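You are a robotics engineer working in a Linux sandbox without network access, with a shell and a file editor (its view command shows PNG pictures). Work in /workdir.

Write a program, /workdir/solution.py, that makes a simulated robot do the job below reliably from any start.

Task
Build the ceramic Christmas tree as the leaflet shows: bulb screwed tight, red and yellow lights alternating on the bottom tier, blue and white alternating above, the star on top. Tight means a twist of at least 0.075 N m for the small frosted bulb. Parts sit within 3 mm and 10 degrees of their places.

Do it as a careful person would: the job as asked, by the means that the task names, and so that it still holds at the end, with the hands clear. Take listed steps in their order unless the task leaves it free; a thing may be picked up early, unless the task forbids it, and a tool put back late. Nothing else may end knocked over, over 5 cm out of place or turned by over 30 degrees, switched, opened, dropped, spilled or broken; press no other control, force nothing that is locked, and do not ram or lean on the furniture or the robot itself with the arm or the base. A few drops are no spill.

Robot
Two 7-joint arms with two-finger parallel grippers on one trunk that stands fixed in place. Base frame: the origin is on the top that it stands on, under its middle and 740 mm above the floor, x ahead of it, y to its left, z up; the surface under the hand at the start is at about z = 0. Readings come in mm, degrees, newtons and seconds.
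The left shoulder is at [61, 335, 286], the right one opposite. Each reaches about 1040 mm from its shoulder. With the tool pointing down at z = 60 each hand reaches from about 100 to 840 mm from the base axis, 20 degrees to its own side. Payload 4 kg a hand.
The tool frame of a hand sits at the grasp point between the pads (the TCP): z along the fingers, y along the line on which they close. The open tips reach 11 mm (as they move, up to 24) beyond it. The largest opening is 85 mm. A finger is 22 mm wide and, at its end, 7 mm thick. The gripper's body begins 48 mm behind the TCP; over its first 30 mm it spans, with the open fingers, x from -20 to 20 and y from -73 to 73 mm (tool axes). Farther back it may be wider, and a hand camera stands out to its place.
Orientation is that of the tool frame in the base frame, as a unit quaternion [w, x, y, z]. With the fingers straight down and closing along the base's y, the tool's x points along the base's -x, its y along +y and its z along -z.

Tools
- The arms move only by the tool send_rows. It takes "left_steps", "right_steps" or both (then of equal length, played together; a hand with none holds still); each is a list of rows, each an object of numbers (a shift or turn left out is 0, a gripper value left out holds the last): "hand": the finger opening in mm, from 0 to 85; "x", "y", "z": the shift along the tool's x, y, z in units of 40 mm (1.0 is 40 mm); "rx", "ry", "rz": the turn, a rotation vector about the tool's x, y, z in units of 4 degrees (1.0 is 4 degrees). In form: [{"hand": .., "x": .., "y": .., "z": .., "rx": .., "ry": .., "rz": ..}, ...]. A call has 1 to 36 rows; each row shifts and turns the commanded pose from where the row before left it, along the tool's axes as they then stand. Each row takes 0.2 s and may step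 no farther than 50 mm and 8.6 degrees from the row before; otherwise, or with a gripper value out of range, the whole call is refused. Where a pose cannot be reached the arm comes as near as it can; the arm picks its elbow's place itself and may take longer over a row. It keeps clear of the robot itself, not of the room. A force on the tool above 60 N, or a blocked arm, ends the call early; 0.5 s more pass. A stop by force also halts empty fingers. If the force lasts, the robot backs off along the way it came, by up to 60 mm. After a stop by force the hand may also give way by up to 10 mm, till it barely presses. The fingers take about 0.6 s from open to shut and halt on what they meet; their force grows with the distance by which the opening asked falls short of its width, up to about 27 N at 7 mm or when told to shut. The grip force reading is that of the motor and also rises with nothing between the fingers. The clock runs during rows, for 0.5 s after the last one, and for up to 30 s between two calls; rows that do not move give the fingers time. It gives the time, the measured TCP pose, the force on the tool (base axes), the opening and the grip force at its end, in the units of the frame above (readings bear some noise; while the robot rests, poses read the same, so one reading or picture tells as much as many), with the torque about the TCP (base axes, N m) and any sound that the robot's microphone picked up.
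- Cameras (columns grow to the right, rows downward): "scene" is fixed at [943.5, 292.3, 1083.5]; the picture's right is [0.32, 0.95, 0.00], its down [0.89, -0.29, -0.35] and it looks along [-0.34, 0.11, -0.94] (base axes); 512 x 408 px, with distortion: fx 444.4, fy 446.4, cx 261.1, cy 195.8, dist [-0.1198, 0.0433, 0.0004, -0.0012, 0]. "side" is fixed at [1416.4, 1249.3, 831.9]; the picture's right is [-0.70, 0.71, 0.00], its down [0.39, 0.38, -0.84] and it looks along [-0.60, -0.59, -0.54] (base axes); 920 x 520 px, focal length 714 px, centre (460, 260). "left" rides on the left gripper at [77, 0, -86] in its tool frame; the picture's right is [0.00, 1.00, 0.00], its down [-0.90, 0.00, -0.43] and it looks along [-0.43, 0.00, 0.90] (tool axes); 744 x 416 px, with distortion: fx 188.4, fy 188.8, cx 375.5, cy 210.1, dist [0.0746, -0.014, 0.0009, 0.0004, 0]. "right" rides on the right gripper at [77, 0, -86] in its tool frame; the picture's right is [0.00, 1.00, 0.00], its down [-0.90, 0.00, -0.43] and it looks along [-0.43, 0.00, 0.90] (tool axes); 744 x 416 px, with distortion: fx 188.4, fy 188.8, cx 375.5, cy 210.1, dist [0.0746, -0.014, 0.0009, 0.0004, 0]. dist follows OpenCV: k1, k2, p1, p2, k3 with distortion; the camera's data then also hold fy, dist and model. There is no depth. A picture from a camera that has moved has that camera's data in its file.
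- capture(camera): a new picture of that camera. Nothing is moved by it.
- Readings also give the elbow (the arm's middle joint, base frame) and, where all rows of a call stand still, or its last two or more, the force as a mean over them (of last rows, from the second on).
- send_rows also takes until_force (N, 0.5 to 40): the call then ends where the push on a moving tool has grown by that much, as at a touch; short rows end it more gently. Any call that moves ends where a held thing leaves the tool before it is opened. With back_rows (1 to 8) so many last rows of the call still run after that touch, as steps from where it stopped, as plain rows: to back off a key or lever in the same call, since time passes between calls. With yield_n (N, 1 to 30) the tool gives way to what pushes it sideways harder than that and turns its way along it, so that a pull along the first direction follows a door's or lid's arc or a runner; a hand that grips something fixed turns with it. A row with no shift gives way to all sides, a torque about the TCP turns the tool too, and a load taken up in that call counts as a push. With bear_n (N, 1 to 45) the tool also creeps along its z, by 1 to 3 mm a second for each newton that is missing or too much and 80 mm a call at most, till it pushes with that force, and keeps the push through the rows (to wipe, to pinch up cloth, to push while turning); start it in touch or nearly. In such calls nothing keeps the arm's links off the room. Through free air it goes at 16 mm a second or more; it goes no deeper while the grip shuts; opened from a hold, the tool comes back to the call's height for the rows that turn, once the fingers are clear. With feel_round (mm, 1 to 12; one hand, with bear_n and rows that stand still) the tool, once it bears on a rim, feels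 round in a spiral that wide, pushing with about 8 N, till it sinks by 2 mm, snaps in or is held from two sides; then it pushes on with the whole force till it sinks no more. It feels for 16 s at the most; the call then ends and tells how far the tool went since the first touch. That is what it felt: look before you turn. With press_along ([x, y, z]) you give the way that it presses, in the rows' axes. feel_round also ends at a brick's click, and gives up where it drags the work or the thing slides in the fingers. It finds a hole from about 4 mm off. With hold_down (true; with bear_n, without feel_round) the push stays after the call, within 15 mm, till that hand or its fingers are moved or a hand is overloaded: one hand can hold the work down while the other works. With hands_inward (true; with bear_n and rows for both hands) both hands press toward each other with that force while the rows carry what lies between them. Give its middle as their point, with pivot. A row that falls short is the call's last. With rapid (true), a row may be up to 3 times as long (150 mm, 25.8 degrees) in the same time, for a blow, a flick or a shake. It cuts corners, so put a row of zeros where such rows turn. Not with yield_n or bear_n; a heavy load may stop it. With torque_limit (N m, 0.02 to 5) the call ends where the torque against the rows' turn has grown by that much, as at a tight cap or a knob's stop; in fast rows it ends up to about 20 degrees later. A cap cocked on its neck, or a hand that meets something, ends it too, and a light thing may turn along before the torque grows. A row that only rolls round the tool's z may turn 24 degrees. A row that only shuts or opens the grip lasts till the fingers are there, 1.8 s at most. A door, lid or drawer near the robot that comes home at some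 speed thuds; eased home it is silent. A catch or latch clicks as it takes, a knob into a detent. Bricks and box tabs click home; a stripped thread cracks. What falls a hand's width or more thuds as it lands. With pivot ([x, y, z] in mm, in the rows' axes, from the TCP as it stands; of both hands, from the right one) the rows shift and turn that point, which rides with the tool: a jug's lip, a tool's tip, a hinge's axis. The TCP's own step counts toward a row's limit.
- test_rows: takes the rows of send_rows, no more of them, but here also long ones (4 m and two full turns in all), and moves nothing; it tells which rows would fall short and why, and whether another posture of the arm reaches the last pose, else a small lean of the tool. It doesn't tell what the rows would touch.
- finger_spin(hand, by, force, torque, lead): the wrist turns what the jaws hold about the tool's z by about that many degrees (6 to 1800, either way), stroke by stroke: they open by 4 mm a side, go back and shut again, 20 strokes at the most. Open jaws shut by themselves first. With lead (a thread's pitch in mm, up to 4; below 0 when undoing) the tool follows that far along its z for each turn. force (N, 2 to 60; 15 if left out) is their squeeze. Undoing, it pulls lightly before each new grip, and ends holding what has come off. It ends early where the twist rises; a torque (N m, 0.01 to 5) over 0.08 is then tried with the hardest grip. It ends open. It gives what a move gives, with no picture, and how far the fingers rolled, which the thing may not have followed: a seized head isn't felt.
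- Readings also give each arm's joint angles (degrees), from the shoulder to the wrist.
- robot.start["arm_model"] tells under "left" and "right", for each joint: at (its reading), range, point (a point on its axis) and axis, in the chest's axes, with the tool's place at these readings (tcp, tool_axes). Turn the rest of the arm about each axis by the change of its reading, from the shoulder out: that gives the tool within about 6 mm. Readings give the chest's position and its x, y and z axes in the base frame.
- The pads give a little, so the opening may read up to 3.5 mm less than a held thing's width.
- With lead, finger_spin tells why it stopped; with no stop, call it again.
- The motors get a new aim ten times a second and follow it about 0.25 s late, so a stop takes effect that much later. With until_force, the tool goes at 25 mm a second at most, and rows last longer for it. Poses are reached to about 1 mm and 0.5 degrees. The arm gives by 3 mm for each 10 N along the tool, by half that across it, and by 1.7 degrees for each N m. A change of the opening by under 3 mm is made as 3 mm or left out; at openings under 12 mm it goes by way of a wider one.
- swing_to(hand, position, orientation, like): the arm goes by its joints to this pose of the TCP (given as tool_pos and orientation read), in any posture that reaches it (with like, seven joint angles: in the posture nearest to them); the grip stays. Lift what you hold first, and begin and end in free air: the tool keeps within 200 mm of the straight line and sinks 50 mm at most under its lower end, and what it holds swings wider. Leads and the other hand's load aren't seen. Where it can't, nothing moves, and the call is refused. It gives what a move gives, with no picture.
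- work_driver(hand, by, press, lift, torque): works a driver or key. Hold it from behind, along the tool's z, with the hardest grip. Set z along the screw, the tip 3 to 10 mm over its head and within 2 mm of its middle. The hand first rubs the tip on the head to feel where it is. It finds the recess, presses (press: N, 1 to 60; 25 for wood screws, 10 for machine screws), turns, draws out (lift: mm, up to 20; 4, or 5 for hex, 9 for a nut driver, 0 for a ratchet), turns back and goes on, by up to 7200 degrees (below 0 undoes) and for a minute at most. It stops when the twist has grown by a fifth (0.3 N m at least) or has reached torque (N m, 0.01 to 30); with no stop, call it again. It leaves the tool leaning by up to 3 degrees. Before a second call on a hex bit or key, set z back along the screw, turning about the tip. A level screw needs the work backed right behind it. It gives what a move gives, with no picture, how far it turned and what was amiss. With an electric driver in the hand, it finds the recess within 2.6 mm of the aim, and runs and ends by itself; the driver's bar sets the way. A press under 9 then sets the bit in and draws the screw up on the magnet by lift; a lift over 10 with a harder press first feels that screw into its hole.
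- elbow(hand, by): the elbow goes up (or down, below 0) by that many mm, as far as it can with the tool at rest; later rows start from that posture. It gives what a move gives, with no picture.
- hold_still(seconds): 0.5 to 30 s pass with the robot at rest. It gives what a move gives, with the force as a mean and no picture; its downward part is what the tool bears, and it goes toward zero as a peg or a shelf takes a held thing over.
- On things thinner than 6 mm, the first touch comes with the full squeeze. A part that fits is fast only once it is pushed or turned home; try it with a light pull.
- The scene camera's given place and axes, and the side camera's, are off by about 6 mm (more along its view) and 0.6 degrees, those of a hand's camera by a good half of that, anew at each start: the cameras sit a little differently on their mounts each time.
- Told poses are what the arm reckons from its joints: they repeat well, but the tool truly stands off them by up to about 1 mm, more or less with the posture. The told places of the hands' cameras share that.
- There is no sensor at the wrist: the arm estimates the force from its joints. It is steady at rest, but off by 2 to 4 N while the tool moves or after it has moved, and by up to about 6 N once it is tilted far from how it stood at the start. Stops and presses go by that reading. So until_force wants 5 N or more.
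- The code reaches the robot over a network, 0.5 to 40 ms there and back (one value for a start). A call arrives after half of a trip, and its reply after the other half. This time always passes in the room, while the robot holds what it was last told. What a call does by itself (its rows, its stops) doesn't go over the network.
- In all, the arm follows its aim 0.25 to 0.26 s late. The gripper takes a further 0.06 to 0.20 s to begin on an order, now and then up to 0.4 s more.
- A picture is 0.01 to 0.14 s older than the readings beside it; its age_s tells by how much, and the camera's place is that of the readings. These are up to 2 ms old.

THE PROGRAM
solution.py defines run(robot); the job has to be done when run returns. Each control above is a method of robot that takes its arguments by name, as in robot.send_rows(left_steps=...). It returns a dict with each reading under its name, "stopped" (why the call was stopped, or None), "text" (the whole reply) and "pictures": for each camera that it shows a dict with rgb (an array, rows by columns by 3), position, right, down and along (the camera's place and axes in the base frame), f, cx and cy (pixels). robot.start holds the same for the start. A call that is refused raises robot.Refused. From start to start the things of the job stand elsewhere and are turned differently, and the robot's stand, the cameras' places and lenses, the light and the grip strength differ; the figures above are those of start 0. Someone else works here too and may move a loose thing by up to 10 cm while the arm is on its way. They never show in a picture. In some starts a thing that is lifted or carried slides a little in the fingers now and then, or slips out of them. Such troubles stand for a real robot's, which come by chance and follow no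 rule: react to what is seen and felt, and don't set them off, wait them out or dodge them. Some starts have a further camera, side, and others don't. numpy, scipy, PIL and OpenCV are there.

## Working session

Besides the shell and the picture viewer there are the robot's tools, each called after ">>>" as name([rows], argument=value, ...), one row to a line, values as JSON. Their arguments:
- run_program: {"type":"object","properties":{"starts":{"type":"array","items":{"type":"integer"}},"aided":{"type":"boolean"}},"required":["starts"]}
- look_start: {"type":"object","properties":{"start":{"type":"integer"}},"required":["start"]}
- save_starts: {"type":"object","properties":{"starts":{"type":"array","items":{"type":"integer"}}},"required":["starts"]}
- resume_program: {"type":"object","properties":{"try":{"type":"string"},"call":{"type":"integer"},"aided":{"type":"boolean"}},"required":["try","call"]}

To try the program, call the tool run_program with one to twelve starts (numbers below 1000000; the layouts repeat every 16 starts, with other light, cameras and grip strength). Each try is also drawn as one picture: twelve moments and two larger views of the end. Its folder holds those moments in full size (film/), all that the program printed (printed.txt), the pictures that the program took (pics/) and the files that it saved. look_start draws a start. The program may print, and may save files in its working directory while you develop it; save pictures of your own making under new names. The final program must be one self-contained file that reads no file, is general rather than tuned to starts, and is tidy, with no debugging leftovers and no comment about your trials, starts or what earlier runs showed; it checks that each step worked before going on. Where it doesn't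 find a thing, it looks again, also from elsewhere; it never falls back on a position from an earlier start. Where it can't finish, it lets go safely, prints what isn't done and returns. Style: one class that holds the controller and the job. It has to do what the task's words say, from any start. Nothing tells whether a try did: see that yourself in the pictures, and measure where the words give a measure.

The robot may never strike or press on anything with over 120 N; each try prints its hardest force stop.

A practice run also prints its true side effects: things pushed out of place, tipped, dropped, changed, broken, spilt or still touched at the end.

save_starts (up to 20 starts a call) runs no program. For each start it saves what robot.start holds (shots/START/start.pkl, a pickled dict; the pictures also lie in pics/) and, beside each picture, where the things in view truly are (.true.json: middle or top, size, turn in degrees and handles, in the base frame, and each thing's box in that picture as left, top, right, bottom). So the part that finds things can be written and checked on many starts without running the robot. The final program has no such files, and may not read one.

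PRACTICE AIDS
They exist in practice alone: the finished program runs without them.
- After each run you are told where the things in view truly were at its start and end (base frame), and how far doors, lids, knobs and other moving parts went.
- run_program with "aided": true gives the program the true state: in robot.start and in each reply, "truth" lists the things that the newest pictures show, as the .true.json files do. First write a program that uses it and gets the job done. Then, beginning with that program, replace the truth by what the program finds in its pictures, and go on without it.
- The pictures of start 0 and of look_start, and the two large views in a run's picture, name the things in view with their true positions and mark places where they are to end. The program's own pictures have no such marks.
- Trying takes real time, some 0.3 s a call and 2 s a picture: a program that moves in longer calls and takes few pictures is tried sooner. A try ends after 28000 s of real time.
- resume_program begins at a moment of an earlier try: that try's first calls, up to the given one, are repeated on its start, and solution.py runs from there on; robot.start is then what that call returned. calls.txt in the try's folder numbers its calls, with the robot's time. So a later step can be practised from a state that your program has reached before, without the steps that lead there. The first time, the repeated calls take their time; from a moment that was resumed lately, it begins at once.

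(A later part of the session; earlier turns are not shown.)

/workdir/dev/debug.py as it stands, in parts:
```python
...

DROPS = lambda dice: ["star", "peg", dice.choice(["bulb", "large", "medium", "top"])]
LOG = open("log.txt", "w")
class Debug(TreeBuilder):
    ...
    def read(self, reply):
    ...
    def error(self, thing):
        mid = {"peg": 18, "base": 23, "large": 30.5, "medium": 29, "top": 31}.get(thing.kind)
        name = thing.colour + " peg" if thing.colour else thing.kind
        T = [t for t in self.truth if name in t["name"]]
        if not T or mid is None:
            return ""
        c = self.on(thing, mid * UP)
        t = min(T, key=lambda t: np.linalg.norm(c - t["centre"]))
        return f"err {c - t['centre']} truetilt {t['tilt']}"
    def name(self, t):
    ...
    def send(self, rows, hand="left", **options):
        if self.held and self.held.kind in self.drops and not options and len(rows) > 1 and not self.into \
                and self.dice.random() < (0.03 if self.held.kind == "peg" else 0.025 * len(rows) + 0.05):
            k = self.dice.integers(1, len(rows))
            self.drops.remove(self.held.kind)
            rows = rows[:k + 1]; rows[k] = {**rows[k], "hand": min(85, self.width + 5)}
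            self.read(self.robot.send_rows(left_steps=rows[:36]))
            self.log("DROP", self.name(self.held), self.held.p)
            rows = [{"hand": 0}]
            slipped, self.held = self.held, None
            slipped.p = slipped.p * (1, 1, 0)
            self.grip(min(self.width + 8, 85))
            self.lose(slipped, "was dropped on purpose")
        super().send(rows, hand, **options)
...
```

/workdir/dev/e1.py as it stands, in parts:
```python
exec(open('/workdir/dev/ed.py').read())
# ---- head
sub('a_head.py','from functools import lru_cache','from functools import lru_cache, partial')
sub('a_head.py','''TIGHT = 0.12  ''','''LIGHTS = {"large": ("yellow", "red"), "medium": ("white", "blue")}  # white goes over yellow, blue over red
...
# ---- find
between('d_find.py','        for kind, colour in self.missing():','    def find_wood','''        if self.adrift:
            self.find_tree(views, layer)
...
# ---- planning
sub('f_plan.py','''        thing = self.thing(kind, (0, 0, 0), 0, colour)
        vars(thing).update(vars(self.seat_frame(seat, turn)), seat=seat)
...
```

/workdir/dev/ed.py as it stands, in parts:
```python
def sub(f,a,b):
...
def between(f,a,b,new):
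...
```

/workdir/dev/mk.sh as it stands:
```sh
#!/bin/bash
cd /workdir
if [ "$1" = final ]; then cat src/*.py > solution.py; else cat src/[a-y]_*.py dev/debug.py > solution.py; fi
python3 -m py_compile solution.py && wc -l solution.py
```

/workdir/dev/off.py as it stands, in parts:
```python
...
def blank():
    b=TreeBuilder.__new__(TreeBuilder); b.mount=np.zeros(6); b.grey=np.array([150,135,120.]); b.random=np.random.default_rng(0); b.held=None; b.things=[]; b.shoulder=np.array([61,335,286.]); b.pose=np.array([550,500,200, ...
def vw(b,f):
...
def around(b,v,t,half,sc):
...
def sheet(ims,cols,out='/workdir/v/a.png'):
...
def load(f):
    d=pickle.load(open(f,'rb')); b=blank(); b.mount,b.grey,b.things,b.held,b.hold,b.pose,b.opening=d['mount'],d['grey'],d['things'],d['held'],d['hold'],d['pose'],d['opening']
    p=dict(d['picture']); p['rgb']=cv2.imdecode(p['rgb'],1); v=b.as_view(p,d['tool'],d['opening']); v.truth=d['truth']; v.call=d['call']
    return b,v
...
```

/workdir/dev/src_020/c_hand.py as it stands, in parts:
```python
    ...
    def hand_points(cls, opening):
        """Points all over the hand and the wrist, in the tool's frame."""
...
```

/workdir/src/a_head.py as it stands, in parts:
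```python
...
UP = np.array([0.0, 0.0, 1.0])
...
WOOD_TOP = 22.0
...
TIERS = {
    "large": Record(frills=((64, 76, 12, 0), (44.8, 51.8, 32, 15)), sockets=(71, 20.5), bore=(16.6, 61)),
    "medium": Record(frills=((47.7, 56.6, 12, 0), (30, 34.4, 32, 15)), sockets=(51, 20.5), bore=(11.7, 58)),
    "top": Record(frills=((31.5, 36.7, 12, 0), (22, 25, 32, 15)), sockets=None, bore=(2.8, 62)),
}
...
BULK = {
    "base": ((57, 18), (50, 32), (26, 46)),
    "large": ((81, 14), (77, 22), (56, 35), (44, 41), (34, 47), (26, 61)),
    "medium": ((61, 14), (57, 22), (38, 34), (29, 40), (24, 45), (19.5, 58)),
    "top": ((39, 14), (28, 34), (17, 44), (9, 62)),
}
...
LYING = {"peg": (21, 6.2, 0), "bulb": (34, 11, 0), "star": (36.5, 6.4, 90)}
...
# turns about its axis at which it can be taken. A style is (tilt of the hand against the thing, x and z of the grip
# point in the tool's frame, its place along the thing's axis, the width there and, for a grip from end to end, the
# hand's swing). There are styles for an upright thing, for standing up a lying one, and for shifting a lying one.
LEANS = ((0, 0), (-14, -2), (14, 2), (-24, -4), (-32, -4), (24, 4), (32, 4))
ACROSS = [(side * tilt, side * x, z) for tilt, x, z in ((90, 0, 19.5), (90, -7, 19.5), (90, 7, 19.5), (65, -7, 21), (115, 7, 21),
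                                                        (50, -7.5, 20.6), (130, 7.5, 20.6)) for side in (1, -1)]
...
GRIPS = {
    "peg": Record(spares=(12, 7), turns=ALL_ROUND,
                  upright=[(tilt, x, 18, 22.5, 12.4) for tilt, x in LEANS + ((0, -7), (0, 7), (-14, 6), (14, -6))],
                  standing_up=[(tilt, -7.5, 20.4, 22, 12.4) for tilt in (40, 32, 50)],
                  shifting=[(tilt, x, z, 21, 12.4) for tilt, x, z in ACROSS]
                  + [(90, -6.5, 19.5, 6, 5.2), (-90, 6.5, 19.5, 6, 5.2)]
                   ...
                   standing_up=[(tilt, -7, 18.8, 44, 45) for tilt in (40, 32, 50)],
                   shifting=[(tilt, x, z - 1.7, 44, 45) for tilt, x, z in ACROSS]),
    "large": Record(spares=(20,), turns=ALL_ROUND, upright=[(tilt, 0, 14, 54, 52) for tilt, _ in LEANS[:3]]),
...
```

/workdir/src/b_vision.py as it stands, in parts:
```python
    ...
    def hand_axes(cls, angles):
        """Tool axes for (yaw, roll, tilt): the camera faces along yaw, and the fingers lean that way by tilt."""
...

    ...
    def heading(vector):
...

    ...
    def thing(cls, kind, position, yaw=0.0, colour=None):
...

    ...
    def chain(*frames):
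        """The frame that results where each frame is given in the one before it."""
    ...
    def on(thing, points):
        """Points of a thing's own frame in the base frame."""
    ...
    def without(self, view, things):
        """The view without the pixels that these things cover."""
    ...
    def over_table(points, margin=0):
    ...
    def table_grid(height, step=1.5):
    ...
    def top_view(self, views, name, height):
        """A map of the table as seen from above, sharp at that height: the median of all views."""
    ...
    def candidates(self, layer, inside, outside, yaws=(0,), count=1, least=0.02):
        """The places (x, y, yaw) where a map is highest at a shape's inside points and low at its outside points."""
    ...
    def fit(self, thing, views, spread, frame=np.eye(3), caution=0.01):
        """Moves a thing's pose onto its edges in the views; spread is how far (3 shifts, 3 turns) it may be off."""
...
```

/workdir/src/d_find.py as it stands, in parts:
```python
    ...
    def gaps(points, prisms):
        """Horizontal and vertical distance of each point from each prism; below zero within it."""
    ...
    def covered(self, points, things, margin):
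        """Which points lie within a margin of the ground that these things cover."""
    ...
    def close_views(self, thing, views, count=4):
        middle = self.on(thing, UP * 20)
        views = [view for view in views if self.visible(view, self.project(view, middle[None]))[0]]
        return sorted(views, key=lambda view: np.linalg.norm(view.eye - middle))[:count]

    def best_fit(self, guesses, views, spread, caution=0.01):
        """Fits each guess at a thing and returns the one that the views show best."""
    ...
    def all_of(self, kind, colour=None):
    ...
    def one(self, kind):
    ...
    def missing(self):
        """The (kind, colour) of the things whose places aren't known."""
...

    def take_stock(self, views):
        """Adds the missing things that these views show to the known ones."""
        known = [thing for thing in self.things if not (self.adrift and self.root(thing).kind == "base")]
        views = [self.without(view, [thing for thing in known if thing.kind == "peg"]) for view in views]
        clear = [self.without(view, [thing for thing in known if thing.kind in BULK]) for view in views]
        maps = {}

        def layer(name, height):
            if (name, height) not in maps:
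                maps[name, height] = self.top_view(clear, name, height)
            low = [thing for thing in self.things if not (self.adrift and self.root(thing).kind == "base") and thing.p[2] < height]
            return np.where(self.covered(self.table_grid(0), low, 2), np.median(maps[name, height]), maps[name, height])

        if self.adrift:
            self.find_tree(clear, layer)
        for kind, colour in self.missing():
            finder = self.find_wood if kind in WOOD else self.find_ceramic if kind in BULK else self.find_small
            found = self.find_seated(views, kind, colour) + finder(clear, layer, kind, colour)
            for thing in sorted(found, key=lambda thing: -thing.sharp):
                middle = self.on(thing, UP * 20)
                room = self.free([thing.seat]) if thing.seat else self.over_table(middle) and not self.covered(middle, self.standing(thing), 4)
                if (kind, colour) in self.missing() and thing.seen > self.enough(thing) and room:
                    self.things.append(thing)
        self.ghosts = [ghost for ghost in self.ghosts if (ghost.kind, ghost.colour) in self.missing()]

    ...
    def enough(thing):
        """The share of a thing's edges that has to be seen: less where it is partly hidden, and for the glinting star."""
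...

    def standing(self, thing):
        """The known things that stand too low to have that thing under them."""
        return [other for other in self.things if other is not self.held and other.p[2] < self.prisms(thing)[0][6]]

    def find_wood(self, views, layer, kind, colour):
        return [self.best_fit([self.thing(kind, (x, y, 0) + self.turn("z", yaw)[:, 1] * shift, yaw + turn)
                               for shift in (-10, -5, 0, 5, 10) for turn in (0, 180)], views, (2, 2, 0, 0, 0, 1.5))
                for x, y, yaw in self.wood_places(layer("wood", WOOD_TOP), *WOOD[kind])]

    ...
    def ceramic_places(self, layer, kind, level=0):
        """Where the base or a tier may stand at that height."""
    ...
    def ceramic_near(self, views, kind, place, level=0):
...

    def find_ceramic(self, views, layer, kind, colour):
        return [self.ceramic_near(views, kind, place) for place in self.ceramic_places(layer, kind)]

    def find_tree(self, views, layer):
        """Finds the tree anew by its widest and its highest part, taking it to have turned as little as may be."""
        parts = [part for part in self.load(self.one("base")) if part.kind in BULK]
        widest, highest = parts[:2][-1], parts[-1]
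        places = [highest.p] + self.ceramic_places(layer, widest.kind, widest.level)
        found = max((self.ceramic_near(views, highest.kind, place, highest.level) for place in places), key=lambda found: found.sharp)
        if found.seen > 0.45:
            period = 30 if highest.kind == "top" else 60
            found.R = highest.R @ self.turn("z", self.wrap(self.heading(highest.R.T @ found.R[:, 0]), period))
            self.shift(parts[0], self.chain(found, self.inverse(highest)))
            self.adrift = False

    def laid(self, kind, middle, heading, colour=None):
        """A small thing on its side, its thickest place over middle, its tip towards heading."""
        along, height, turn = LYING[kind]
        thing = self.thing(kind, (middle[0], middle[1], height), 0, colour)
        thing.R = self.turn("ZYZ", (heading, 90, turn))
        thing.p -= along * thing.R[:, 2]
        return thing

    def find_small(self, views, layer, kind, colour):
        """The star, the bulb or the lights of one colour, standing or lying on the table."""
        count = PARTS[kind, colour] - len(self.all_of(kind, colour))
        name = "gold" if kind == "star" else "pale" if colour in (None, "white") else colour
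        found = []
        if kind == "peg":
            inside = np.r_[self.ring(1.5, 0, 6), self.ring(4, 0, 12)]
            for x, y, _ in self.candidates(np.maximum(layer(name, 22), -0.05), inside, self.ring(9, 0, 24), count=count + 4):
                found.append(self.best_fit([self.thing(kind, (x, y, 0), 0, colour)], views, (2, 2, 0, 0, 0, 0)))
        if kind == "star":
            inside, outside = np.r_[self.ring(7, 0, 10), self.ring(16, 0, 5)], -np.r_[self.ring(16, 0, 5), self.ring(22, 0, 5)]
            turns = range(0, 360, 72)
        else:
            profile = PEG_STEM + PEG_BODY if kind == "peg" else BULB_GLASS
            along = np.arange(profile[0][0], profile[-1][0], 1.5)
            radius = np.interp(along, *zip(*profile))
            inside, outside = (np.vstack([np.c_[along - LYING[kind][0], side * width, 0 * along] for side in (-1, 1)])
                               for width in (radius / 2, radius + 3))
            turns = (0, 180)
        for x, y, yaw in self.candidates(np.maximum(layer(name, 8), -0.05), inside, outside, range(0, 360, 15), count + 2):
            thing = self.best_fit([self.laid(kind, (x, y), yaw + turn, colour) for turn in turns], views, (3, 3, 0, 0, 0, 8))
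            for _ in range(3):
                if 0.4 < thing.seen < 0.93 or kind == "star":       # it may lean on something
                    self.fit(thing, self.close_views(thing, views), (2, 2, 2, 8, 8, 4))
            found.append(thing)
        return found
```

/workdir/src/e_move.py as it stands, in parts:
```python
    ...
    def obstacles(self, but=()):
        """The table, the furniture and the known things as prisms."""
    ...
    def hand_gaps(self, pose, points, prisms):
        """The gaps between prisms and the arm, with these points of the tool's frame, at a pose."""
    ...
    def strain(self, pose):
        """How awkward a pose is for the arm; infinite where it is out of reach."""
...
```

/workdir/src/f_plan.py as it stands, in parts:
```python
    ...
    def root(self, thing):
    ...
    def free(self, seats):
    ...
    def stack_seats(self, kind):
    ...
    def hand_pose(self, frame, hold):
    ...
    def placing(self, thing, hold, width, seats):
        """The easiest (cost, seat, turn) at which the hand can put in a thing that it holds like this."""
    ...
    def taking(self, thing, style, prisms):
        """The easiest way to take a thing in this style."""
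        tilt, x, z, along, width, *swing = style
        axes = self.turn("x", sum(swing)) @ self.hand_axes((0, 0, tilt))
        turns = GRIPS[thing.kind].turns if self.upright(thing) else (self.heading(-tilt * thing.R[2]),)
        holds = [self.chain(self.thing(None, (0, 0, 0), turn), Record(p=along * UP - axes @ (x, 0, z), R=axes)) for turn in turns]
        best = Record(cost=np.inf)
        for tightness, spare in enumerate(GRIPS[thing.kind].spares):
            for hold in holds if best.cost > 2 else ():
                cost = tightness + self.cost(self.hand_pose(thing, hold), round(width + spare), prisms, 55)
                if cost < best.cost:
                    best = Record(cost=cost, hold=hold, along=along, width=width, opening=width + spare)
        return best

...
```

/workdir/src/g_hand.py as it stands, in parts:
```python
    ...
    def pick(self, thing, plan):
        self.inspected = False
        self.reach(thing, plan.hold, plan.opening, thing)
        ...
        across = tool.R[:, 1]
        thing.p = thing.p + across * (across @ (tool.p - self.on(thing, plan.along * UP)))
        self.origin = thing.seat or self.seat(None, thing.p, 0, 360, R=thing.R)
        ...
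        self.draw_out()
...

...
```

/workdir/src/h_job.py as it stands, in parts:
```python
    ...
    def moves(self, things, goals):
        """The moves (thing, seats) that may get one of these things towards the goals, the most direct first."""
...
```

```bash
cd /workdir; export OMP_NUM_THREADS=1; cat > dev/t12.py <<'E'
exec(open('/workdir/dev/off.py').read())
ims=[]
for a in sys.argv[1:]:
    r,s,n=a.split(':')
    L=[load(f'runs/{r}_start{s}/v{k:03d}.pkl') for k in range(int(n)-2,int(n)+1)]
    b=L[0][0]; V=[v for _,v in L]; b.take_stock(V)
    t=b.one('star'); print(t.p,t.R, b.on(t,36.5*UP), [(o.kind,o.p.round()) for o in b.things if o.kind in ('base','block','tray')])
    prisms=b.obstacles([t])
    for st in GRIPS['star'].standing_up+GRIPS['star'].shifting:
        o=b.taking(t,st,prisms)
        tilt,x,z,along,width=st; axes=b.hand_axes((0,0,tilt)); hold=b.chain(b.thing(None,(0,0,0),b.heading(-tilt*t.R[2])),Record(p=along*UP-axes@(x,0,z),R=axes))
        pose=b.hand_pose(t,hold); be,ab=b.hand_gaps(pose,b.hand_points(53),prisms); room=np.maximum(be-1.5,2.5*ab)
        print(st,round(o.cost,1),pose.round(),'strain',round(b.strain(pose),1),round(room.min(),1),prisms[b.gaps(pose[:3], prisms)[0] < 320][room.min(0).argmin()].round(), b.placing(t,hold,width,b.stack_seats('star'))[0])
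    ims+=[around(b,v,t,80,3) for v in b.close_views(t,V)[:2]]
sheet(ims,2)
E
python3 dev/t12.py 022:46:98 022:48:89
```

```text
[503.09 585.69   6.45] [[ 0.44 -0.11 -0.89]
 [-0.86  0.22 -0.46]
 [ 0.25  0.97  0.  ]] [470.63 569.01   6.5 ] [('tray', array([642., 687.,   0.])), ('block', array([548., 658.,   0.])), ('base', array([479., 449.,   0.]))]
(40, -7, 18.8, 44, 45) inf [ 455.  561.   24. -153.    0.  -50.] strain inf -107.0 [175. 662.   0. 175. 238.   0. 270.] 0.021415903202637594
(32, -7, 18.8, 44, 45) inf [ 453.  560.   22. -153.    0.  -58.] strain inf -119.6 [175. 662.   0. 175. 238.   0. 270.] 0.02141590320263731
(50, -7, 18.8, 44, 45) inf [ 458.  563.   25. -153.    0.  -40.] strain inf -113.3 [175. 662.   0. 175. 238.   0. 270.] 0.02141590320263731
(90, 0, 17.8, 44, 45) inf [ 464.  566.   24. -153.    0.    0.] strain 0.0 -20.1 [480. 448.   0.   0.   0.  61.  92.] 0.34723354292753755
(-90, 0, 17.8, 44, 45) inf [464. 566.  24.  27.   0.  -0.] strain inf -20.1 [480. 448.   0.   0.   0.  61.  92.] 2.648954035489116
(90, -7, 17.8, 44, 45) inf [ 470.  569.   24. -153.    0.    0.] strain 0.0 -17.4 [479. 449.   0.   0.   0.  77.  54.] 0.2808795190277976
(-90, 7, 17.8, 44, 45) inf [470. 569.  24.  27.   0.  -0.] strain inf -17.4 [479. 449.   0.   0.   0.  77.  54.] 2.6248035686594258
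(90, 7, 17.8, 44, 45) inf [ 458.  562.   24. -153.    0.    0.] strain 0.0 -22.8 [480. 448.   0.   0.   0.  61.  92.] 0.41453885881692826
(-90, -7, 17.8, 44, 45) inf [458. 562.  24.  27.   0.  -0.] strain inf -22.8 [480. 448.   0.   0.   0.  61.  92.] 2.6728134941978587
(65, -7, 19.3, 44, 45) inf [ 462.  565.   27. -153.    0.  -25.] strain inf -69.6 [175. 662.   0. 175. 238.   0. 270.] 0.021415903202637594
(-65, 7, 19.3, 44, 45) inf [462. 565.  27.  27.   0.  25.] strain inf -69.6 [175. 662.   0. 175. 238.   0. 270.] 1.22056151024417
(115, 7, 19.3, 44, 45) inf [ 466.  566.   27. -153.    0.   25.] strain 0.0 -10.8 [479. 449.   0.   0.   0.  77.  54.] inf
(-115, -7, 19.3, 44, 45) inf [466. 566.  27.  27.   0. -25.] strain inf -10.8 [479. 449.   0.   0.   0.  77.  54.] inf
(50, -7.5, 18.900000000000002, 44, 45) inf [ 458.  563.   26. -153.    0.  -40.] strain inf -113.5 [175. 662.   0. 175. 238.   0. 270.] 0.02141590320263731
(-50, 7.5, 18.900000000000002, 44, 45) inf [458. 563.  26.  27.  -0.  40.] strain inf -113.5 [175. 662.   0. 175. 238.   0. 270.] 0.9214159032026373
(130, 7.5, 18.900000000000002, 44, 45) inf [ 470.  569.   26. -153.    0.   40.] strain 0.0 -7.8 [548. 658.   8.  22.  65.   0.  22.] inf
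(-130, -7.5, 18.900000000000002, 44, 45) inf [470. 569.  26.  27.   0. -40.] strain inf -7.8 [479. 449.   0.   0.   0.  77.  54.] inf
[607.35 513.97  10.1 ] [[-0.47 -0.18 -0.87]
 [-0.86 -0.13  0.49]
 [-0.2   0.98 -0.09]] [575.75 531.94   6.76] [('tray', array([640., 680.,   0.])), ('block', array([547., 670.,   0.])), ('base', array([531., 460.,  -0.]))]
(40, -7, 18.8, 44, 45) inf [559. 541.  23. 150.   0. -55.] strain inf -85.9 [175. 662.   0. 175. 238.   0. 270.] 0.19556637457388
(32, -7, 18.8, 44, 45) inf [557. 542.  21. 150.   0. -63.] strain inf -109.3 [175. 662.   0. 175. 238.   0. 270.] 0.19556637457388007
(50, -7, 18.8, 44, 45) inf [562. 540.  24. 150.   0. -45.] strain 1.9 -57.7 [175. 662.   0. 175. 238.   0. 270.] 0.19556637457388
(90, 0, 17.8, 44, 45) inf [568. 536.  24. 150.   0.  -5.] strain 0.0 -49.5 [533. 460.   0.   0.   0.  61.  92.] 1.2957396645254762
(-90, 0, 17.8, 44, 45) inf [568. 536.  24. -30.  -0.   5.] strain 0.0 -49.5 [533. 460.   0.   0.   0.  61.  92.] 1.7645704263964908
(90, -7, 17.8, 44, 45) inf [574. 533.  24. 150.   0.  -5.] strain 0.0 -50.2 [533. 460.   0.   0.   0.  61.  92.] 1.2944217175715516
(-90, 7, 17.8, 44, 45) inf [574. 533.  24. -30.  -0.   5.] strain 0.0 -50.2 [533. 460.   0.   0.   0.  61.  92.] 1.813440237445076
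(90, 7, 17.8, 44, 45) inf [562. 540.  23. 150.   0.  -5.] strain 0.0 -49.4 [533. 460.   0.   0.   0.  61.  92.] 1.2971407261796373
(-90, -7, 17.8, 44, 45) inf [562. 540.  23. -30.  -0.   5.] strain 0.0 -49.4 [533. 460.   0.   0.   0.  61.  92.] 1.7144403591170543
(65, -7, 19.3, 44, 45) inf [566. 537.  26. 150.   0. -30.] strain 0.0 -45.3 [533. 460.   0.   0.   0.  61.  92.] 0.4730775076147402
(-65, 7, 19.3, 44, 45) inf [566. 537.  26. -30.   0.  30.] strain 0.0 -45.3 [533. 460.   0.   0.   0.  61.  92.] 0.4289095882922741
(115, 7, 19.3, 44, 45) inf [569. 536.  27. 150.  -0.  20.] strain 0.0 -48.7 [533. 460.   0.   0.   0.  57. 100.] inf
(-115, -7, 19.3, 44, 45) inf [569. 536.  27. -30.   0. -20.] strain 0.0 -48.7 [533. 460.   0.   0.   0.  57. 100.] inf
(50, -7.5, 18.900000000000002, 44, 45) inf [562. 540.  25. 150.   0. -45.] strain 1.9 -57.5 [175. 662.   0. 175. 238.   0. 270.] 0.19556637457388
(-50, 7.5, 18.900000000000002, 44, 45) inf [562. 540.  25. -30.  -0.  45.] strain 0.2 -57.5 [175. 662.   0. 175. 238.   0. 270.] 0.10443362542612007
(130, 7.5, 18.900000000000002, 44, 45) inf [573. 533.  26. 150.  -0.  35.] strain 0.3 -47.3 [533. 460.   0.   0.   0.  61.  92.] inf
(-130, -7.5, 18.900000000000002, 44, 45) inf [573. 533.  26. -30.  -0. -35.] strain 0.5 -47.3 [533. 460.   0.   0.   0.  61.  92.] inf
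```

View /workdir/v/a.png

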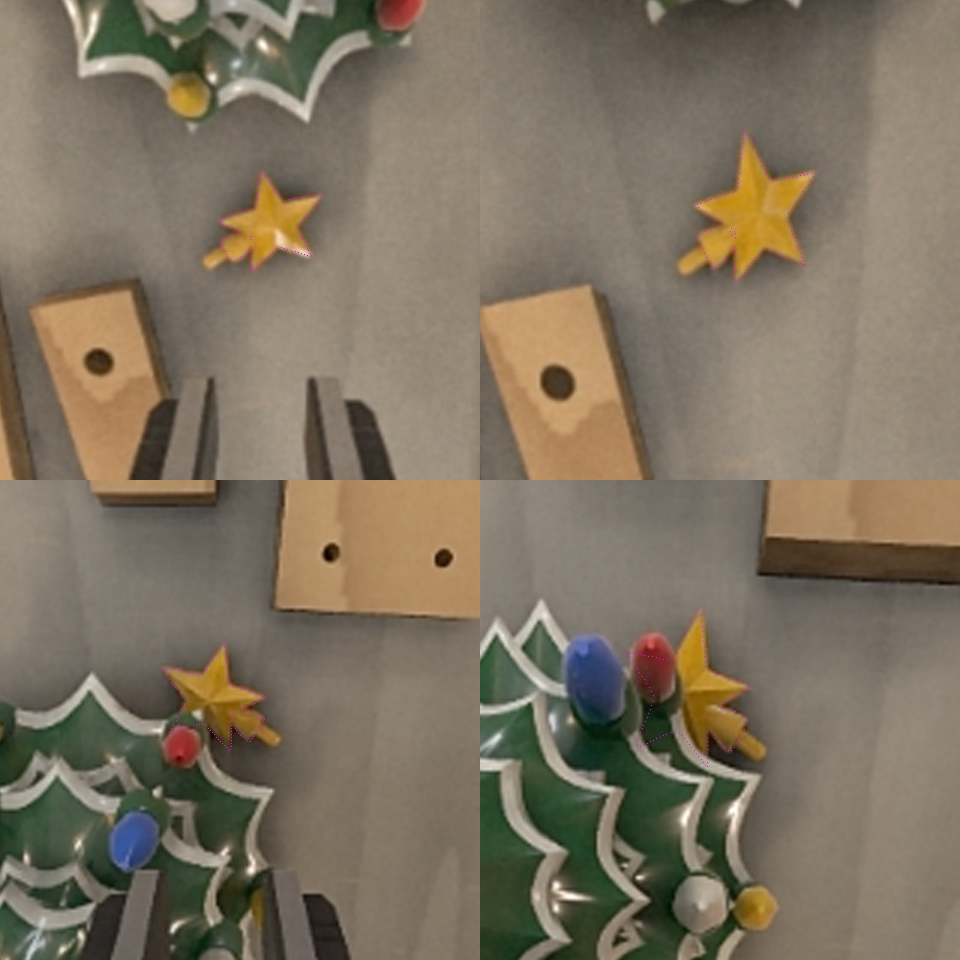

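```bash
cd /workdir; export OMP_NUM_THREADS=1; cp -r src dev/src_022; cat dev/ed.py; cat > /tmp/x.py <<'E'
exec(open('/workdir/dev/off.py').read())
b=blank()
for tilt in (90,-90,65,115):
    print(tilt, b.hand_axes((0,0,tilt)).T@UP)
for s,n in ((47,None),(50,None)):
    fs=sorted(glob.glob(f'runs/022_start{s}/v*.pkl'))
    for f in fs[25:50]:
        b,v=load(f)
        print(f[-8:],v.call,[(t['centre'],t['tilt'],t['yaw']) for t in v.truth if 'large' in t['name']], [t.kind for t in b.things if t.kind=='large'])
E
python3 /tmp/x.py
```

```text
def sub(f,a,b):
    f='/workdir/src/'+f; s=open(f).read(); assert s.count(a)==1,(f,a,s.count(a)); open(f,'w').write(s.replace(a,b))
def between(f,a,b,new):
    f='/workdir/src/'+f; s=open(f).read(); assert s.count(a)==1,(f,a,s.count(a)); i=s.index(a); j=s.index(b,i+1) if b else len(s); open(f,'w').write(s[:i]+new+s[j:])
90 [-1.  0. -0.]
-90 [ 1.  0. -0.]
65 [-0.91  0.   -0.42]
115 [-0.91  0.    0.42]
v025.pkl 138 [([542.0, 97.0, 31.0], 0, 145.0)] ['large']
v026.pkl 149 [([515.0, 578.0, 132.0], 0, 165.0)] ['large']
v027.pkl 154 [([517.0, 580.0, 56.0], 4, 166.0)] []
v028.pkl 156 [([517.0, 580.0, 56.0], 4, 166.0)] []
v029.pkl 158 [([517.0, 580.0, 56.0], 4, 166.0)] []
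v030.pkl 165 [([517.0, 580.0, 56.0], 4, 166.0)] []
v031.pkl 169 [([517.0, 580.0, 56.0], 4, 166.0)] []
v032.pkl 173 [([517.0, 580.0, 56.0], 4, 166.0)] []
v033.pkl 175 [([517.0, 580.0, 56.0], 4, 166.0)] []
v034.pkl 179 [([517.0, 580.0, 56.0], 4, 166.0)] []
v035.pkl 183 [([517.0, 580.0, 56.0], 4, 166.0)] []
v036.pkl 185 [([517.0, 580.0, 56.0], 4, 166.0)] []
v037.pkl 188 [([517.0, 580.0, 56.0], 4, 166.0)] []
v038.pkl 192 [([517.0, 580.0, 56.0], 4, 166.0)] []
v039.pkl 196 [([517.0, 580.0, 56.0], 4, 166.0)] []
v040.pkl 200 [([517.0, 580.0, 56.0], 4, 166.0)] []
v041.pkl 203 [([517.0, 580.0, 56.0], 4, 166.0)] []
v042.pkl 205 [([517.0, 580.0, 56.0], 4, 166.0)] []
v043.pkl 207 [([517.0, 580.0, 56.0], 4, 166.0)] []
v044.pkl 213 [([517.0, 580.0, 56.0], 4, 166.0)] []
v045.pkl 217 [([517.0, 580.0, 56.0], 4, 166.0)] []
v046.pkl 221 [([517.0, 580.0, 56.0], 4, 166.0)] []
v047.pkl 223 [([517.0, 580.0, 56.0], 4, 166.0)] []
v048.pkl 227 [([517.0, 580.0, 56.0], 4, 166.0)] []
v049.pkl 231 [([517.0, 580.0, 56.0], 4, 166.0)] []
v025.pkl 130 [([535.0, 554.0, 51.0], 20, 104.0)] []
v026.pkl 137 [([535.0, 554.0, 51.0], 20, 104.0)] []
v027.pkl 140 [([535.0, 554.0, 51.0], 20, 104.0)] []
v028.pkl 144 [([535.0, 554.0, 51.0], 20, 104.0)] []
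v029.pkl 146 [([535.0, 554.0, 51.0], 20, 104.0)] []
v030.pkl 150 [([535.0, 554.0, 51.0], 20, 104.0)] []
v031.pkl 154 [([535.0, 554.0, 51.0], 20, 104.0)] []
v032.pkl 157 [([535.0, 554.0, 51.0], 20, 104.0)] []
v033.pkl 160 [([535.0, 554.0, 51.0], 20, 104.0)] []
v034.pkl 164 [([535.0, 554.0, 51.0], 20, 104.0)] []
v035.pkl 168 [([535.0, 554.0, 51.0], 20, 104.0)] []
v036.pkl 172 [([535.0, 554.0, 51.0], 20, 104.0)] []
v037.pkl 175 [([535.0, 554.0, 51.0], 20, 104.0)] []
v038.pkl 179 [([535.0, 554.0, 51.0], 20, 104.0)] []
v039.pkl 182 [([535.0, 554.0, 51.0], 20, 104.0)] []
v040.pkl 184 [([535.0, 554.0, 51.0], 20, 104.0)] []
v041.pkl 190 [([535.0, 554.0, 51.0], 20, 104.0)] []
v042.pkl 193 [([535.0, 554.0, 51.0], 20, 104.0)] []
v043.pkl 197 [([535.0, 554.0, 51.0], 20, 104.0)] []
v044.pkl 199 [([535.0, 554.0, 51.0], 20, 104.0)] []
v045.pkl 203 [([535.0, 554.0, 51.0], 20, 104.0)] []
v046.pkl 207 [([535.0, 554.0, 51.0], 20, 104.0)] []
v047.pkl 210 [([535.0, 554.0, 51.0], 20, 104.0)] []
v048.pkl 214 [([535.0, 554.0, 51.0], 20, 104.0)] []
v049.pkl 218 [([535.0, 554.0, 51.0], 20, 104.0)] []
```

```bash
cd /workdir; export OMP_NUM_THREADS=1; cat > /tmp/x.py <<'E'
exec(open('/workdir/dev/off.py').read())
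for s,lo,hi,c in ((47,27,29,(517,580,56)),(50,23,25,(535,554,51)),(50,26,36,(535,554,51))):
    L=[load(f'runs/022_start{s}/v{n:03d}.pkl') for n in range(lo,hi+1)]
    b=L[0][0]; V=[v for _,v in L]
    V=[b.without(v,[t for t in b.things if t.kind=='peg']) for v in V]
    clear=[b.without(v,[t for t in b.things if t.kind in BULK]) for v in V]
    def layer(name,h):
        m=b.top_view(clear,name,h); low=[t for t in b.things if t.p[2]<h]
        return np.where(b.covered(b.table_grid(0),low,2),np.median(m),m)
    for lv in (0,20,40): print(s,lv,np.round(b.ceramic_places(layer,'large',lv)))
    pl=b.ceramic_places(layer,'large',20)[0]
    t0=time.time(); out=[]
    for k in range(24):
        t=b.thing('large',(*pl[:2],20),k*10)
        for sp in ((6,6,12,14,14,8),(3,3,5,6,6,4)):
            b.fit(t,b.close_views(t,clear),sp)
        out.append((round(t.seen,2),round(t.sharp,2),(b.on(t,30.5*UP)-c).round().tolist(),round(np.degrees(np.arccos(t.R[2,2]))),round(b.heading(t.R[:,0])%60)))
    print(time.time()-t0); 
    for o in sorted(out,reverse=True)[:8]: print(o)
E
python3 /tmp/x.py
```

```text
47 0 [[516. 576.   0.]
 [551. 570.   0.]]
47 20 [[516. 576.   0.]
 [546. 595.   0.]]
47 40 [[516. 574.   0.]
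 [556. 584.   0.]]
9.78662919998169
(np.float64(0.99), np.float64(2.59), [-1.0, -2.0, 1.0], 4, 46)
(np.float64(0.99), np.float64(2.59), [-1.0, -2.0, 1.0], 4, 46)
(np.float64(0.99), np.float64(2.59), [-1.0, -2.0, 1.0], 4, 46)
(np.float64(0.99), np.float64(2.59), [-1.0, -2.0, 1.0], 4, 46)
(np.float64(0.99), np.float64(2.59), [-1.0, -2.0, 1.0], 4, 46)
(np.float64(0.99), np.float64(2.59), [-1.0, -2.0, 1.0], 4, 46)
(np.float64(0.99), np.float64(2.59), [-1.0, -2.0, 1.0], 4, 46)
(np.float64(0.99), np.float64(2.59), [-1.0, -2.0, 1.0], 4, 46)
50 0 [[532. 544.   0.]
 [569. 550.   0.]]
50 20 [[532. 541.   0.]
 [570. 558.   0.]]
50 40 [[534. 538.   0.]
 [568. 576.   0.]]
6.06269383430481
(np.float64(0.89), np.float64(2.32), [0.0, -1.0, 0.0], 20, 44)
(np.float64(0.89), np.float64(2.32), [0.0, -1.0, 0.0], 20, 44)
(np.float64(0.89), np.float64(2.32), [0.0, -1.0, 0.0], 20, 44)
(np.float64(0.89), np.float64(2.32), [0.0, -1.0, 0.0], 20, 44)
(np.float64(0.89), np.float64(2.32), [0.0, -1.0, 0.0], 20, 43)
(np.float64(0.89), np.float64(2.32), [0.0, -1.0, 0.0], 20, 43)
(np.float64(0.89), np.float64(2.32), [0.0, -1.0, 0.0], 20, 43)
(np.float64(0.89), np.float64(2.32), [0.0, -1.0, 0.0], 20, 42)
50 0 [[532. 550.   0.]]
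50 20 [[533. 540.   0.]
 [497. 558.   0.]]
50 40 [[536. 534.   0.]
 [538. 544.   0.]]
7.729279518127441
(np.float64(0.86), np.float64(2.27), [0.0, -1.0, -0.0], 19, 44)
(np.float64(0.86), np.float64(2.27), [0.0, -1.0, -0.0], 19, 42)
(np.float64(0.86), np.float64(2.27), [0.0, -1.0, -0.0], 19, 42)
(np.float64(0.85), np.float64(2.27), [0.0, -1.0, -0.0], 19, 44)
(np.float64(0.85), np.float64(2.27), [0.0, -1.0, -0.0], 19, 44)
(np.float64(0.85), np.float64(2.27), [-0.0, -1.0, -0.0], 19, 43)
(np.float64(0.85), np.float64(2.27), [-0.0, -1.0, -0.0], 19, 43)
(np.float64(0.85), np.float64(2.27), [0.0, -1.0, -0.0], 19, 43)
```

```bash
cd /workdir; export OMP_NUM_THREADS=1; cat > /tmp/e.py <<'E'
exec(open('/workdir/dev/ed.py').read())
between('d_find.py','        def layer(name, height):','        if self.adrift:','''        def layer(name, height):
            """A top view without the known things that reach to about that height."""
            if (name, height) not in maps:
                maps[name, height] = self.top_view(clear, name, height)
            there = [thing for thing in self.located() if thing.p[2] < height < self.prisms(thing)[-1][6] + 5]
            return np.where(self.covered(self.table_grid(0), there, 2), np.median(maps[name, height]), maps[name, height])

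''')
sub('d_find.py','''        known = [thing for thing in self.things if not (self.adrift and self.root(thing).kind == "base")]
        views = [self.without(view, [thing for thing in known if thing.kind == "peg"]) for view in views]
        clear = [self.without(view, [thing for thing in known if thing.kind in BULK]) for view in views]
''','''        views = [self.without(view, [thing for thing in self.located() if thing.kind == "peg"]) for view in views]
        clear = [self.without(view, [thing for thing in self.located() if thing.kind in BULK]) for view in views]
''')
sub('d_find.py','''    def take_stock(self, views):''','''    def located(self):
        """The known things but for the one in the hand, and for the tree while it is adrift."""
        return [thing for thing in self.things if thing is not self.held and not (self.adrift and self.root(thing).kind == "base")]

    def take_stock(self, views):''')
sub('d_find.py','''                middle = self.on(thing, UP * 20)
                room = self.free([thing.seat]) if thing.seat else self.over_table(middle) and not self.covered(middle, self.standing(thing), 4)
                if (kind, colour) in self.missing() and thing.seen > self.enough(thing) and room:
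''','''                if (kind, colour) in self.missing() and thing.seen > self.enough(thing) and self.has_room(thing):
''')
between('d_find.py','    def standing(self, thing):','    def find_wood','''    def has_room(self, thing):
        """Whether a thing can be where it seems to be, with the known things where they are."""
        if thing.seat:
            return bool(self.free([thing.seat]))
        foot = np.r_[self.on(thing, UP * 20)[:2], thing.p[2]]
        low = [other for other in self.located() if other.p[2] < self.prisms(thing)[0][6]]
        beside, above = self.gaps(foot, [prism for other in low for prism in self.prisms(other)])
        return self.over_table(foot) and not ((beside < 4) & (above < 0)).any()

''')
between('d_find.py','    def find_ceramic(','    def find_tree','''    def find_ceramic(self, views, layer, kind, colour):
        """The base or a tier, standing on the table or else propped up on something."""
        places = self.ceramic_places(layer, kind)
        found = [self.ceramic_near(views, kind, place) for place in places]
        if places and kind in TIERS and not any(thing.seen > 0.7 for thing in found):
            guesses = [self.thing(kind, (*places[0][:2], 20), yaw) for yaw in range(0, 120, 10)]
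            for spread in ((6, 6, 12, 14, 14, 8), (3, 3, 5, 6, 6, 4)):
                propped = self.best_fit(guesses, views, spread)
            propped.level = propped.p[2]
            found += [propped] * bool(propped.seen > 0.7 and propped.level > 2)
        return found

''')
sub('d_find.py','''        """A small thing on its side, its thickest place over middle, its tip towards heading."""
        along, height, turn = LYING[kind]
        thing = self.thing(kind, (middle[0], middle[1], height), 0, colour)
''','''        """A small thing on its side, its thickest place resting on middle, its tip towards heading."""
        along, height, turn = LYING[kind]
        thing = self.thing(kind, middle + height * UP, 0, colour)
''')
between('d_find.py','        for x, y, yaw in self.candidates(np.maximum(layer(name, 8)',None,'''        for level in (0, WOOD_TOP) if self.surveyed else (0,):
            for x, y, yaw in self.candidates(np.maximum(layer(name, level + 8), -0.05), inside, outside, range(0, 360, 15), count + 2):
                guesses = [self.laid(kind, (x, y, level), yaw + turn, colour) for turn in turns]
                if self.has_room(guesses[0]) and (not level or self.covered((x, y, 0), self.all_of("tray") + self.all_of("block"), 5)):
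                    found.append(self.leaning(self.best_fit(guesses, views, (3, 3, 0, 0, 0, 8)), views))
        return found

    def leaning(self, thing, views):
        """A lying thing fitted freely where it doesn't quite match, for it may lean on something."""
        for _ in range(3):
            if 0.4 < thing.seen < 0.93 or thing.kind == "star":
                self.fit(thing, self.close_views(thing, views), (2, 2, 2, 8, 8, 4))
        return thing
''')
sub('d_find.py','"""The star, the bulb or the lights of one colour, standing or lying on the table."""','"""The star, the bulb or the lights of one colour: standing on the table, or lying there or on the tray or block."""')
sub('a_head.py','''                   shifting=[(tilt, x, z - 1.7, 44, 45) for tilt, x, z in ACROSS]),''',
'''                   shifting=[(tilt, x + 7.5 * np.sin(np.radians(tilt)), z - 1.7 + 7.5 * np.cos(np.radians(tilt)), 36.5, 45, swing)
                             for swing in (0, 144, -144, 72, -72) for tilt, x, z in ACROSS]),''')
sub('a_head.py',"the width there and, for a grip from end to end, the\n# hand's swing).","the width there and, for a grip that isn't square\n# to a lying thing, the hand's swing).")
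sub('f_plan.py','hold=hold, along=along, width','hold=hold, width')
sub('g_hand.py','self.on(thing, plan.along * UP)','self.on(thing, plan.hold.p)')
E
python3 /tmp/e.py; sed -i 's/b.troubles=0; return b/b.troubles=0; b.surveyed=False; return b/; s/b=blank(); b.mount,b.grey,b.things,b.held/b=blank(); b.surveyed=True; b.mount,b.grey,b.things,b.held/' dev/off.py
cat > /tmp/x.py <<'E'
exec(open('/workdir/dev/off.py').read())
b=blank()
for st in GRIPS['star'].shifting[:14]:
    tilt,x,z,along,w,sw=st; ax=b.hand_axes((0,0,tilt)); p=along*UP-ax@(x,0,z); print(tilt, ((44*UP-p)@ax).round(1))
for s,lo,hi in ((46,96,98),(48,87,89),(47,27,29),(50,23,25)):
    L=[load(f'runs/022_start{s}/v{n:03d}.pkl') for n in range(lo,hi+1)]
    b=L[0][0]; V=[v for _,v in L]; m=b.missing(); n=len(b.things); t0=time.time(); b.take_stock(V); print(s,m,b.missing(),time.time()-t0)
    t=b.things[n]; print(t.kind,t.p,t.R[:,2],t.seen); t0=time.time()
    plans=((t,seats,b.plan(t,seats)) for t,seats in b.moves([t],b.stack_seats(t.kind)) if seats)
    t,seats,plan=next((e for e in plans if e[2]),(None,)*3)
    print(plan and (round(plan.cost,1),b.hand_pose(t,plan.hold).round(),seats[0].host and seats[0].host.kind),time.time()-t0)
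E
python3 /tmp/x.py
```

```text
90 [-0.   0.  17.8]
-90 [ 0.   0.  17.8]
90 [-7.   0.  17.8]
-90 [ 7.   0.  17.8]
90 [ 7.   0.  17.8]
-90 [-7.   0.  17.8]
65 [-7.   0.  19.3]
-65 [ 7.   0.  19.3]
115 [ 7.   0.  19.3]
-115 [-7.   0.  19.3]
50 [-7.5  0.  18.9]
-50 [ 7.5  0.  18.9]
130 [ 7.5  0.  18.9]
-130 [-7.5  0.  18.9]
46 [('star', None)] [] 1.7938928604125977
star [503.09 585.69   6.45] [-0.89 -0.46  0.  ] 0.9575568675462165
(np.float64(32.4), array([460., 579.,  24., -45.,  -0.,  -0.]), None) 1.4925520420074463
48 [('star', None)] [] 2.3835957050323486
star [607.35 513.97  10.1 ] [-0.87  0.49 -0.09] 0.9228098153639592
None 1.1058266162872314
47 [('large', None)] [] 6.090033292770386
large [516.17 576.43  26.05] [0.01 0.07 1.  ] 0.9904570165370273
(np.float64(0.0), array([517., 581.,  94.,  91.,   0.,  -4.]), 'base') 0.1692180633544922
50 [('large', None)] [] 6.233572959899902
large [533.04 543.11  22.33] [0.07 0.33 0.94] 0.8864041731819128
(np.float64(0.1), array([538., 565.,  86., 102.,   8., -18.]), 'base') 0.1611783504486084
```

```bash
cd /workdir; export OMP_NUM_THREADS=1; cat > /tmp/x.py <<'E'
exec(open('/workdir/dev/off.py').read())
L=[load(f'runs/022_start48/v{k:03d}.pkl') for k in range(87,90)]
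b=L[0][0]; V=[v for _,v in L]; b.take_stock(V)
t=b.one('star'); prisms=b.obstacles([t]); print(t.R)
for st in GRIPS['star'].shifting[42:]:
    tilt,x,z,along,width,sw=st; axes=b.turn('x',sw)@b.hand_axes((0,0,tilt)); hold=b.chain(b.thing(None,(0,0,0),b.heading(-tilt*t.R[2])),Record(p=along*UP-axes@(x,0,z),R=axes))
    pose=b.hand_pose(t,hold); be,ab=b.hand_gaps(pose,b.hand_points(53),prisms); room=np.maximum(be-1.5,2.5*ab)
    print(np.round(st),pose.round(),'strain',round(b.strain(pose),1),round(room.min(),1),prisms[b.gaps(pose[:3], prisms)[0] < 320][room.min(0).argmin()].round())
E
python3 /tmp/x.py
```

```text
[[-0.47 -0.18 -0.87]
 [-0.86 -0.13  0.49]
 [-0.2   0.98 -0.09]]
[90.  8. 18. 36. 45. 72.] [576. 540.  24.  78.  -5.  -2.] strain 0.2 -36.2 [532. 460.   0.   0.   0.  39. 136.]
[-90.  -8.  18.  36.  45.  72.] [569. 528.  24.  42.  -5.   2.] strain inf -33.8 [532. 460.   0.   0.   0.  39. 136.]
[90.  0. 18. 36. 45. 72.] [574. 533.  24.  78.  -5.  -2.] strain 0.2 -34.6 [532. 460.   0.   0.   0.  39. 136.]
[-90.  -0.  18.  36.  45.  72.] [574. 532.  24.  42.  -5.   2.] strain inf -34.4 [532. 460.   0.   0.   0.  39. 136.]
[90. 14. 18. 36. 45. 72.] [577. 547.  24.  78.  -5.  -2.] strain 0.3 -36.3 [532. 460.   0.   0.   0.  39. 136.]
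[-90. -14.  18.  36.  45.  72.] [564. 523.  24.  42.  -5.   2.] strain inf -33.1 [532. 460.   0.   0.   0.  39. 136.]
[65. -0. 22. 36. 45. 72.] [576. 542.  27.  78.  -5. -27.] strain 1.3 -13.2 [531. 461.   0.   0.   0.  81.  46.]
[-65.   0.  22.  36.  45.  72.] [567. 527.  27.  42.  -5.  27.] strain inf -51.9 [533. 460.   0.   0.   0.  57. 100.]
[115.  14.  16.  36.  45.  72.] [575. 538.  27.  78.  -5.  23.] strain 0.0 -58.0 [533. 460.   0.   0.   0.  61.  92.]
[-115.  -14.   16.   36.   45.   72.] [570. 529.  27.  42.  -5. -23.] strain inf -26.3 [531. 461.   0.   0.   0.  81.  46.]
[50. -2. 24. 36. 45. 72.] [577. 546.  26.  78.  -5. -42.] strain 2.1 -11.6 [531. 461.   0.   0.   0.  81.  46.]
[-50.   2.  24.  36.  45.  72.] [564. 523.  26.  42.  -5.  42.] strain inf -56.9 [533. 460.   0.   0.   0.  61.  92.]
[130.  13.  14.  36.  45.  72.] [574. 534.  26.  78.  -5.  38.] strain 0.0 -60.4 [533. 460.   0.   0.   0.  61.  92.]
[-130.  -13.   14.   36.   45.   72.] [573. 532.  26.  42.  -5. -38.] strain inf -58.7 [175. 662.   0. 175. 238.   0. 270.]
[ 90.   8.  18.  36.  45. -72.] [ 569.  528.   24. -138.    5.   -2.] strain 0.0 -26.0 [531. 461.   0.   0.   0.  77.  54.]
[-90.  -8.  18.  36.  45. -72.] [ 576.  540.   24. -102.    5.    2.] strain 0.0 -15.2 [531. 461.   0.   0.   0.  81.  46.]
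[ 90.   0.  18.  36.  45. -72.] [ 574.  532.   24. -138.    5.   -2.] strain 0.0 -19.0 [531. 461.   0.   0.   0.  77.  54.]
[-90.  -0.  18.  36.  45. -72.] [ 574.  533.   24. -102.    5.    2.] strain 0.0 -21.1 [531. 461.   0.   0.   0.  81.  46.]
[ 90.  14.  18.  36.  45. -72.] [ 564.  523.   24. -138.    5.   -2.] strain 0.0 -32.5 [531. 461.   0.   0.   0.  77.  54.]
[-90. -14.  18.  36.  45. -72.] [ 577.  547.   24. -102.    5.    2.] strain 0.0 -8.2 [531. 461.   0.   0.   0.  81.  46.]
[ 65.  -0.  22.  36.  45. -72.] [ 567.  527.   27. -138.    5.  -27.] strain inf -46.9 [533. 460.   0.   0.   0.  57. 100.]
[-65.   0.  22.  36.  45. -72.] [ 576.  542.   27. -102.    5.   27.] strain 0.0 -13.2 [531. 461.   0.   0.   0.  81.  46.]
[115.  14.  16.  36.  45. -72.] [ 570.  529.   27. -138.    5.   23.] strain 0.0 -26.3 [531. 461.   0.   0.   0.  81.  46.]
[-115.  -14.   16.   36.   45.  -72.] [ 575.  538.   27. -102.    5.  -23.] strain 0.0 -54.5 [533. 460.   0.   0.   0.  57. 100.]
[ 50.  -2.  24.  36.  45. -72.] [ 564.  523.   26. -138.    5.  -42.] strain inf -56.9 [533. 460.   0.   0.   0.  61.  92.]
[-50.   2.  24.  36.  45. -72.] [ 577.  546.   26. -102.    5.   42.] strain 0.7 -15.9 [640. 680.   0.  40. 108.   0.  22.]
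[130.  13.  14.  36.  45. -72.] [ 573.  532.   26. -138.    5.   38.] strain inf -58.7 [175. 662.   0. 175. 238.   0. 270.]
[-130.  -13.   14.   36.   45.  -72.] [ 574.  534.   26. -102.    5.  -38.] strain 0.3 -59.2 [533. 460.   0.   0.   0.  61.  92.]
```

```bash
cd /workdir; python3 - <<'E'
s=open('dev/debug.py').read()
s=s.replace('["star", "peg", dice.choice(["bulb", "large", "medium", "top"])]','["star", "peg", "peg", dice.choice(["bulb", "large"]), dice.choice(["medium", "top"])]')
s=s.replace('0.025 * len(rows) + 0.05','0.03 * len(rows) + 0.1')
s=s.replace('return f"err {c - t[\'centre\']} truetilt {t[\'tilt\']}"','return f"err {c - t[\'centre\']} truetilt {t[\'tilt\']}"')
open('dev/debug.py','w').write(s)
E
dev/mk.sh
```

```text
1586 solution.py
```

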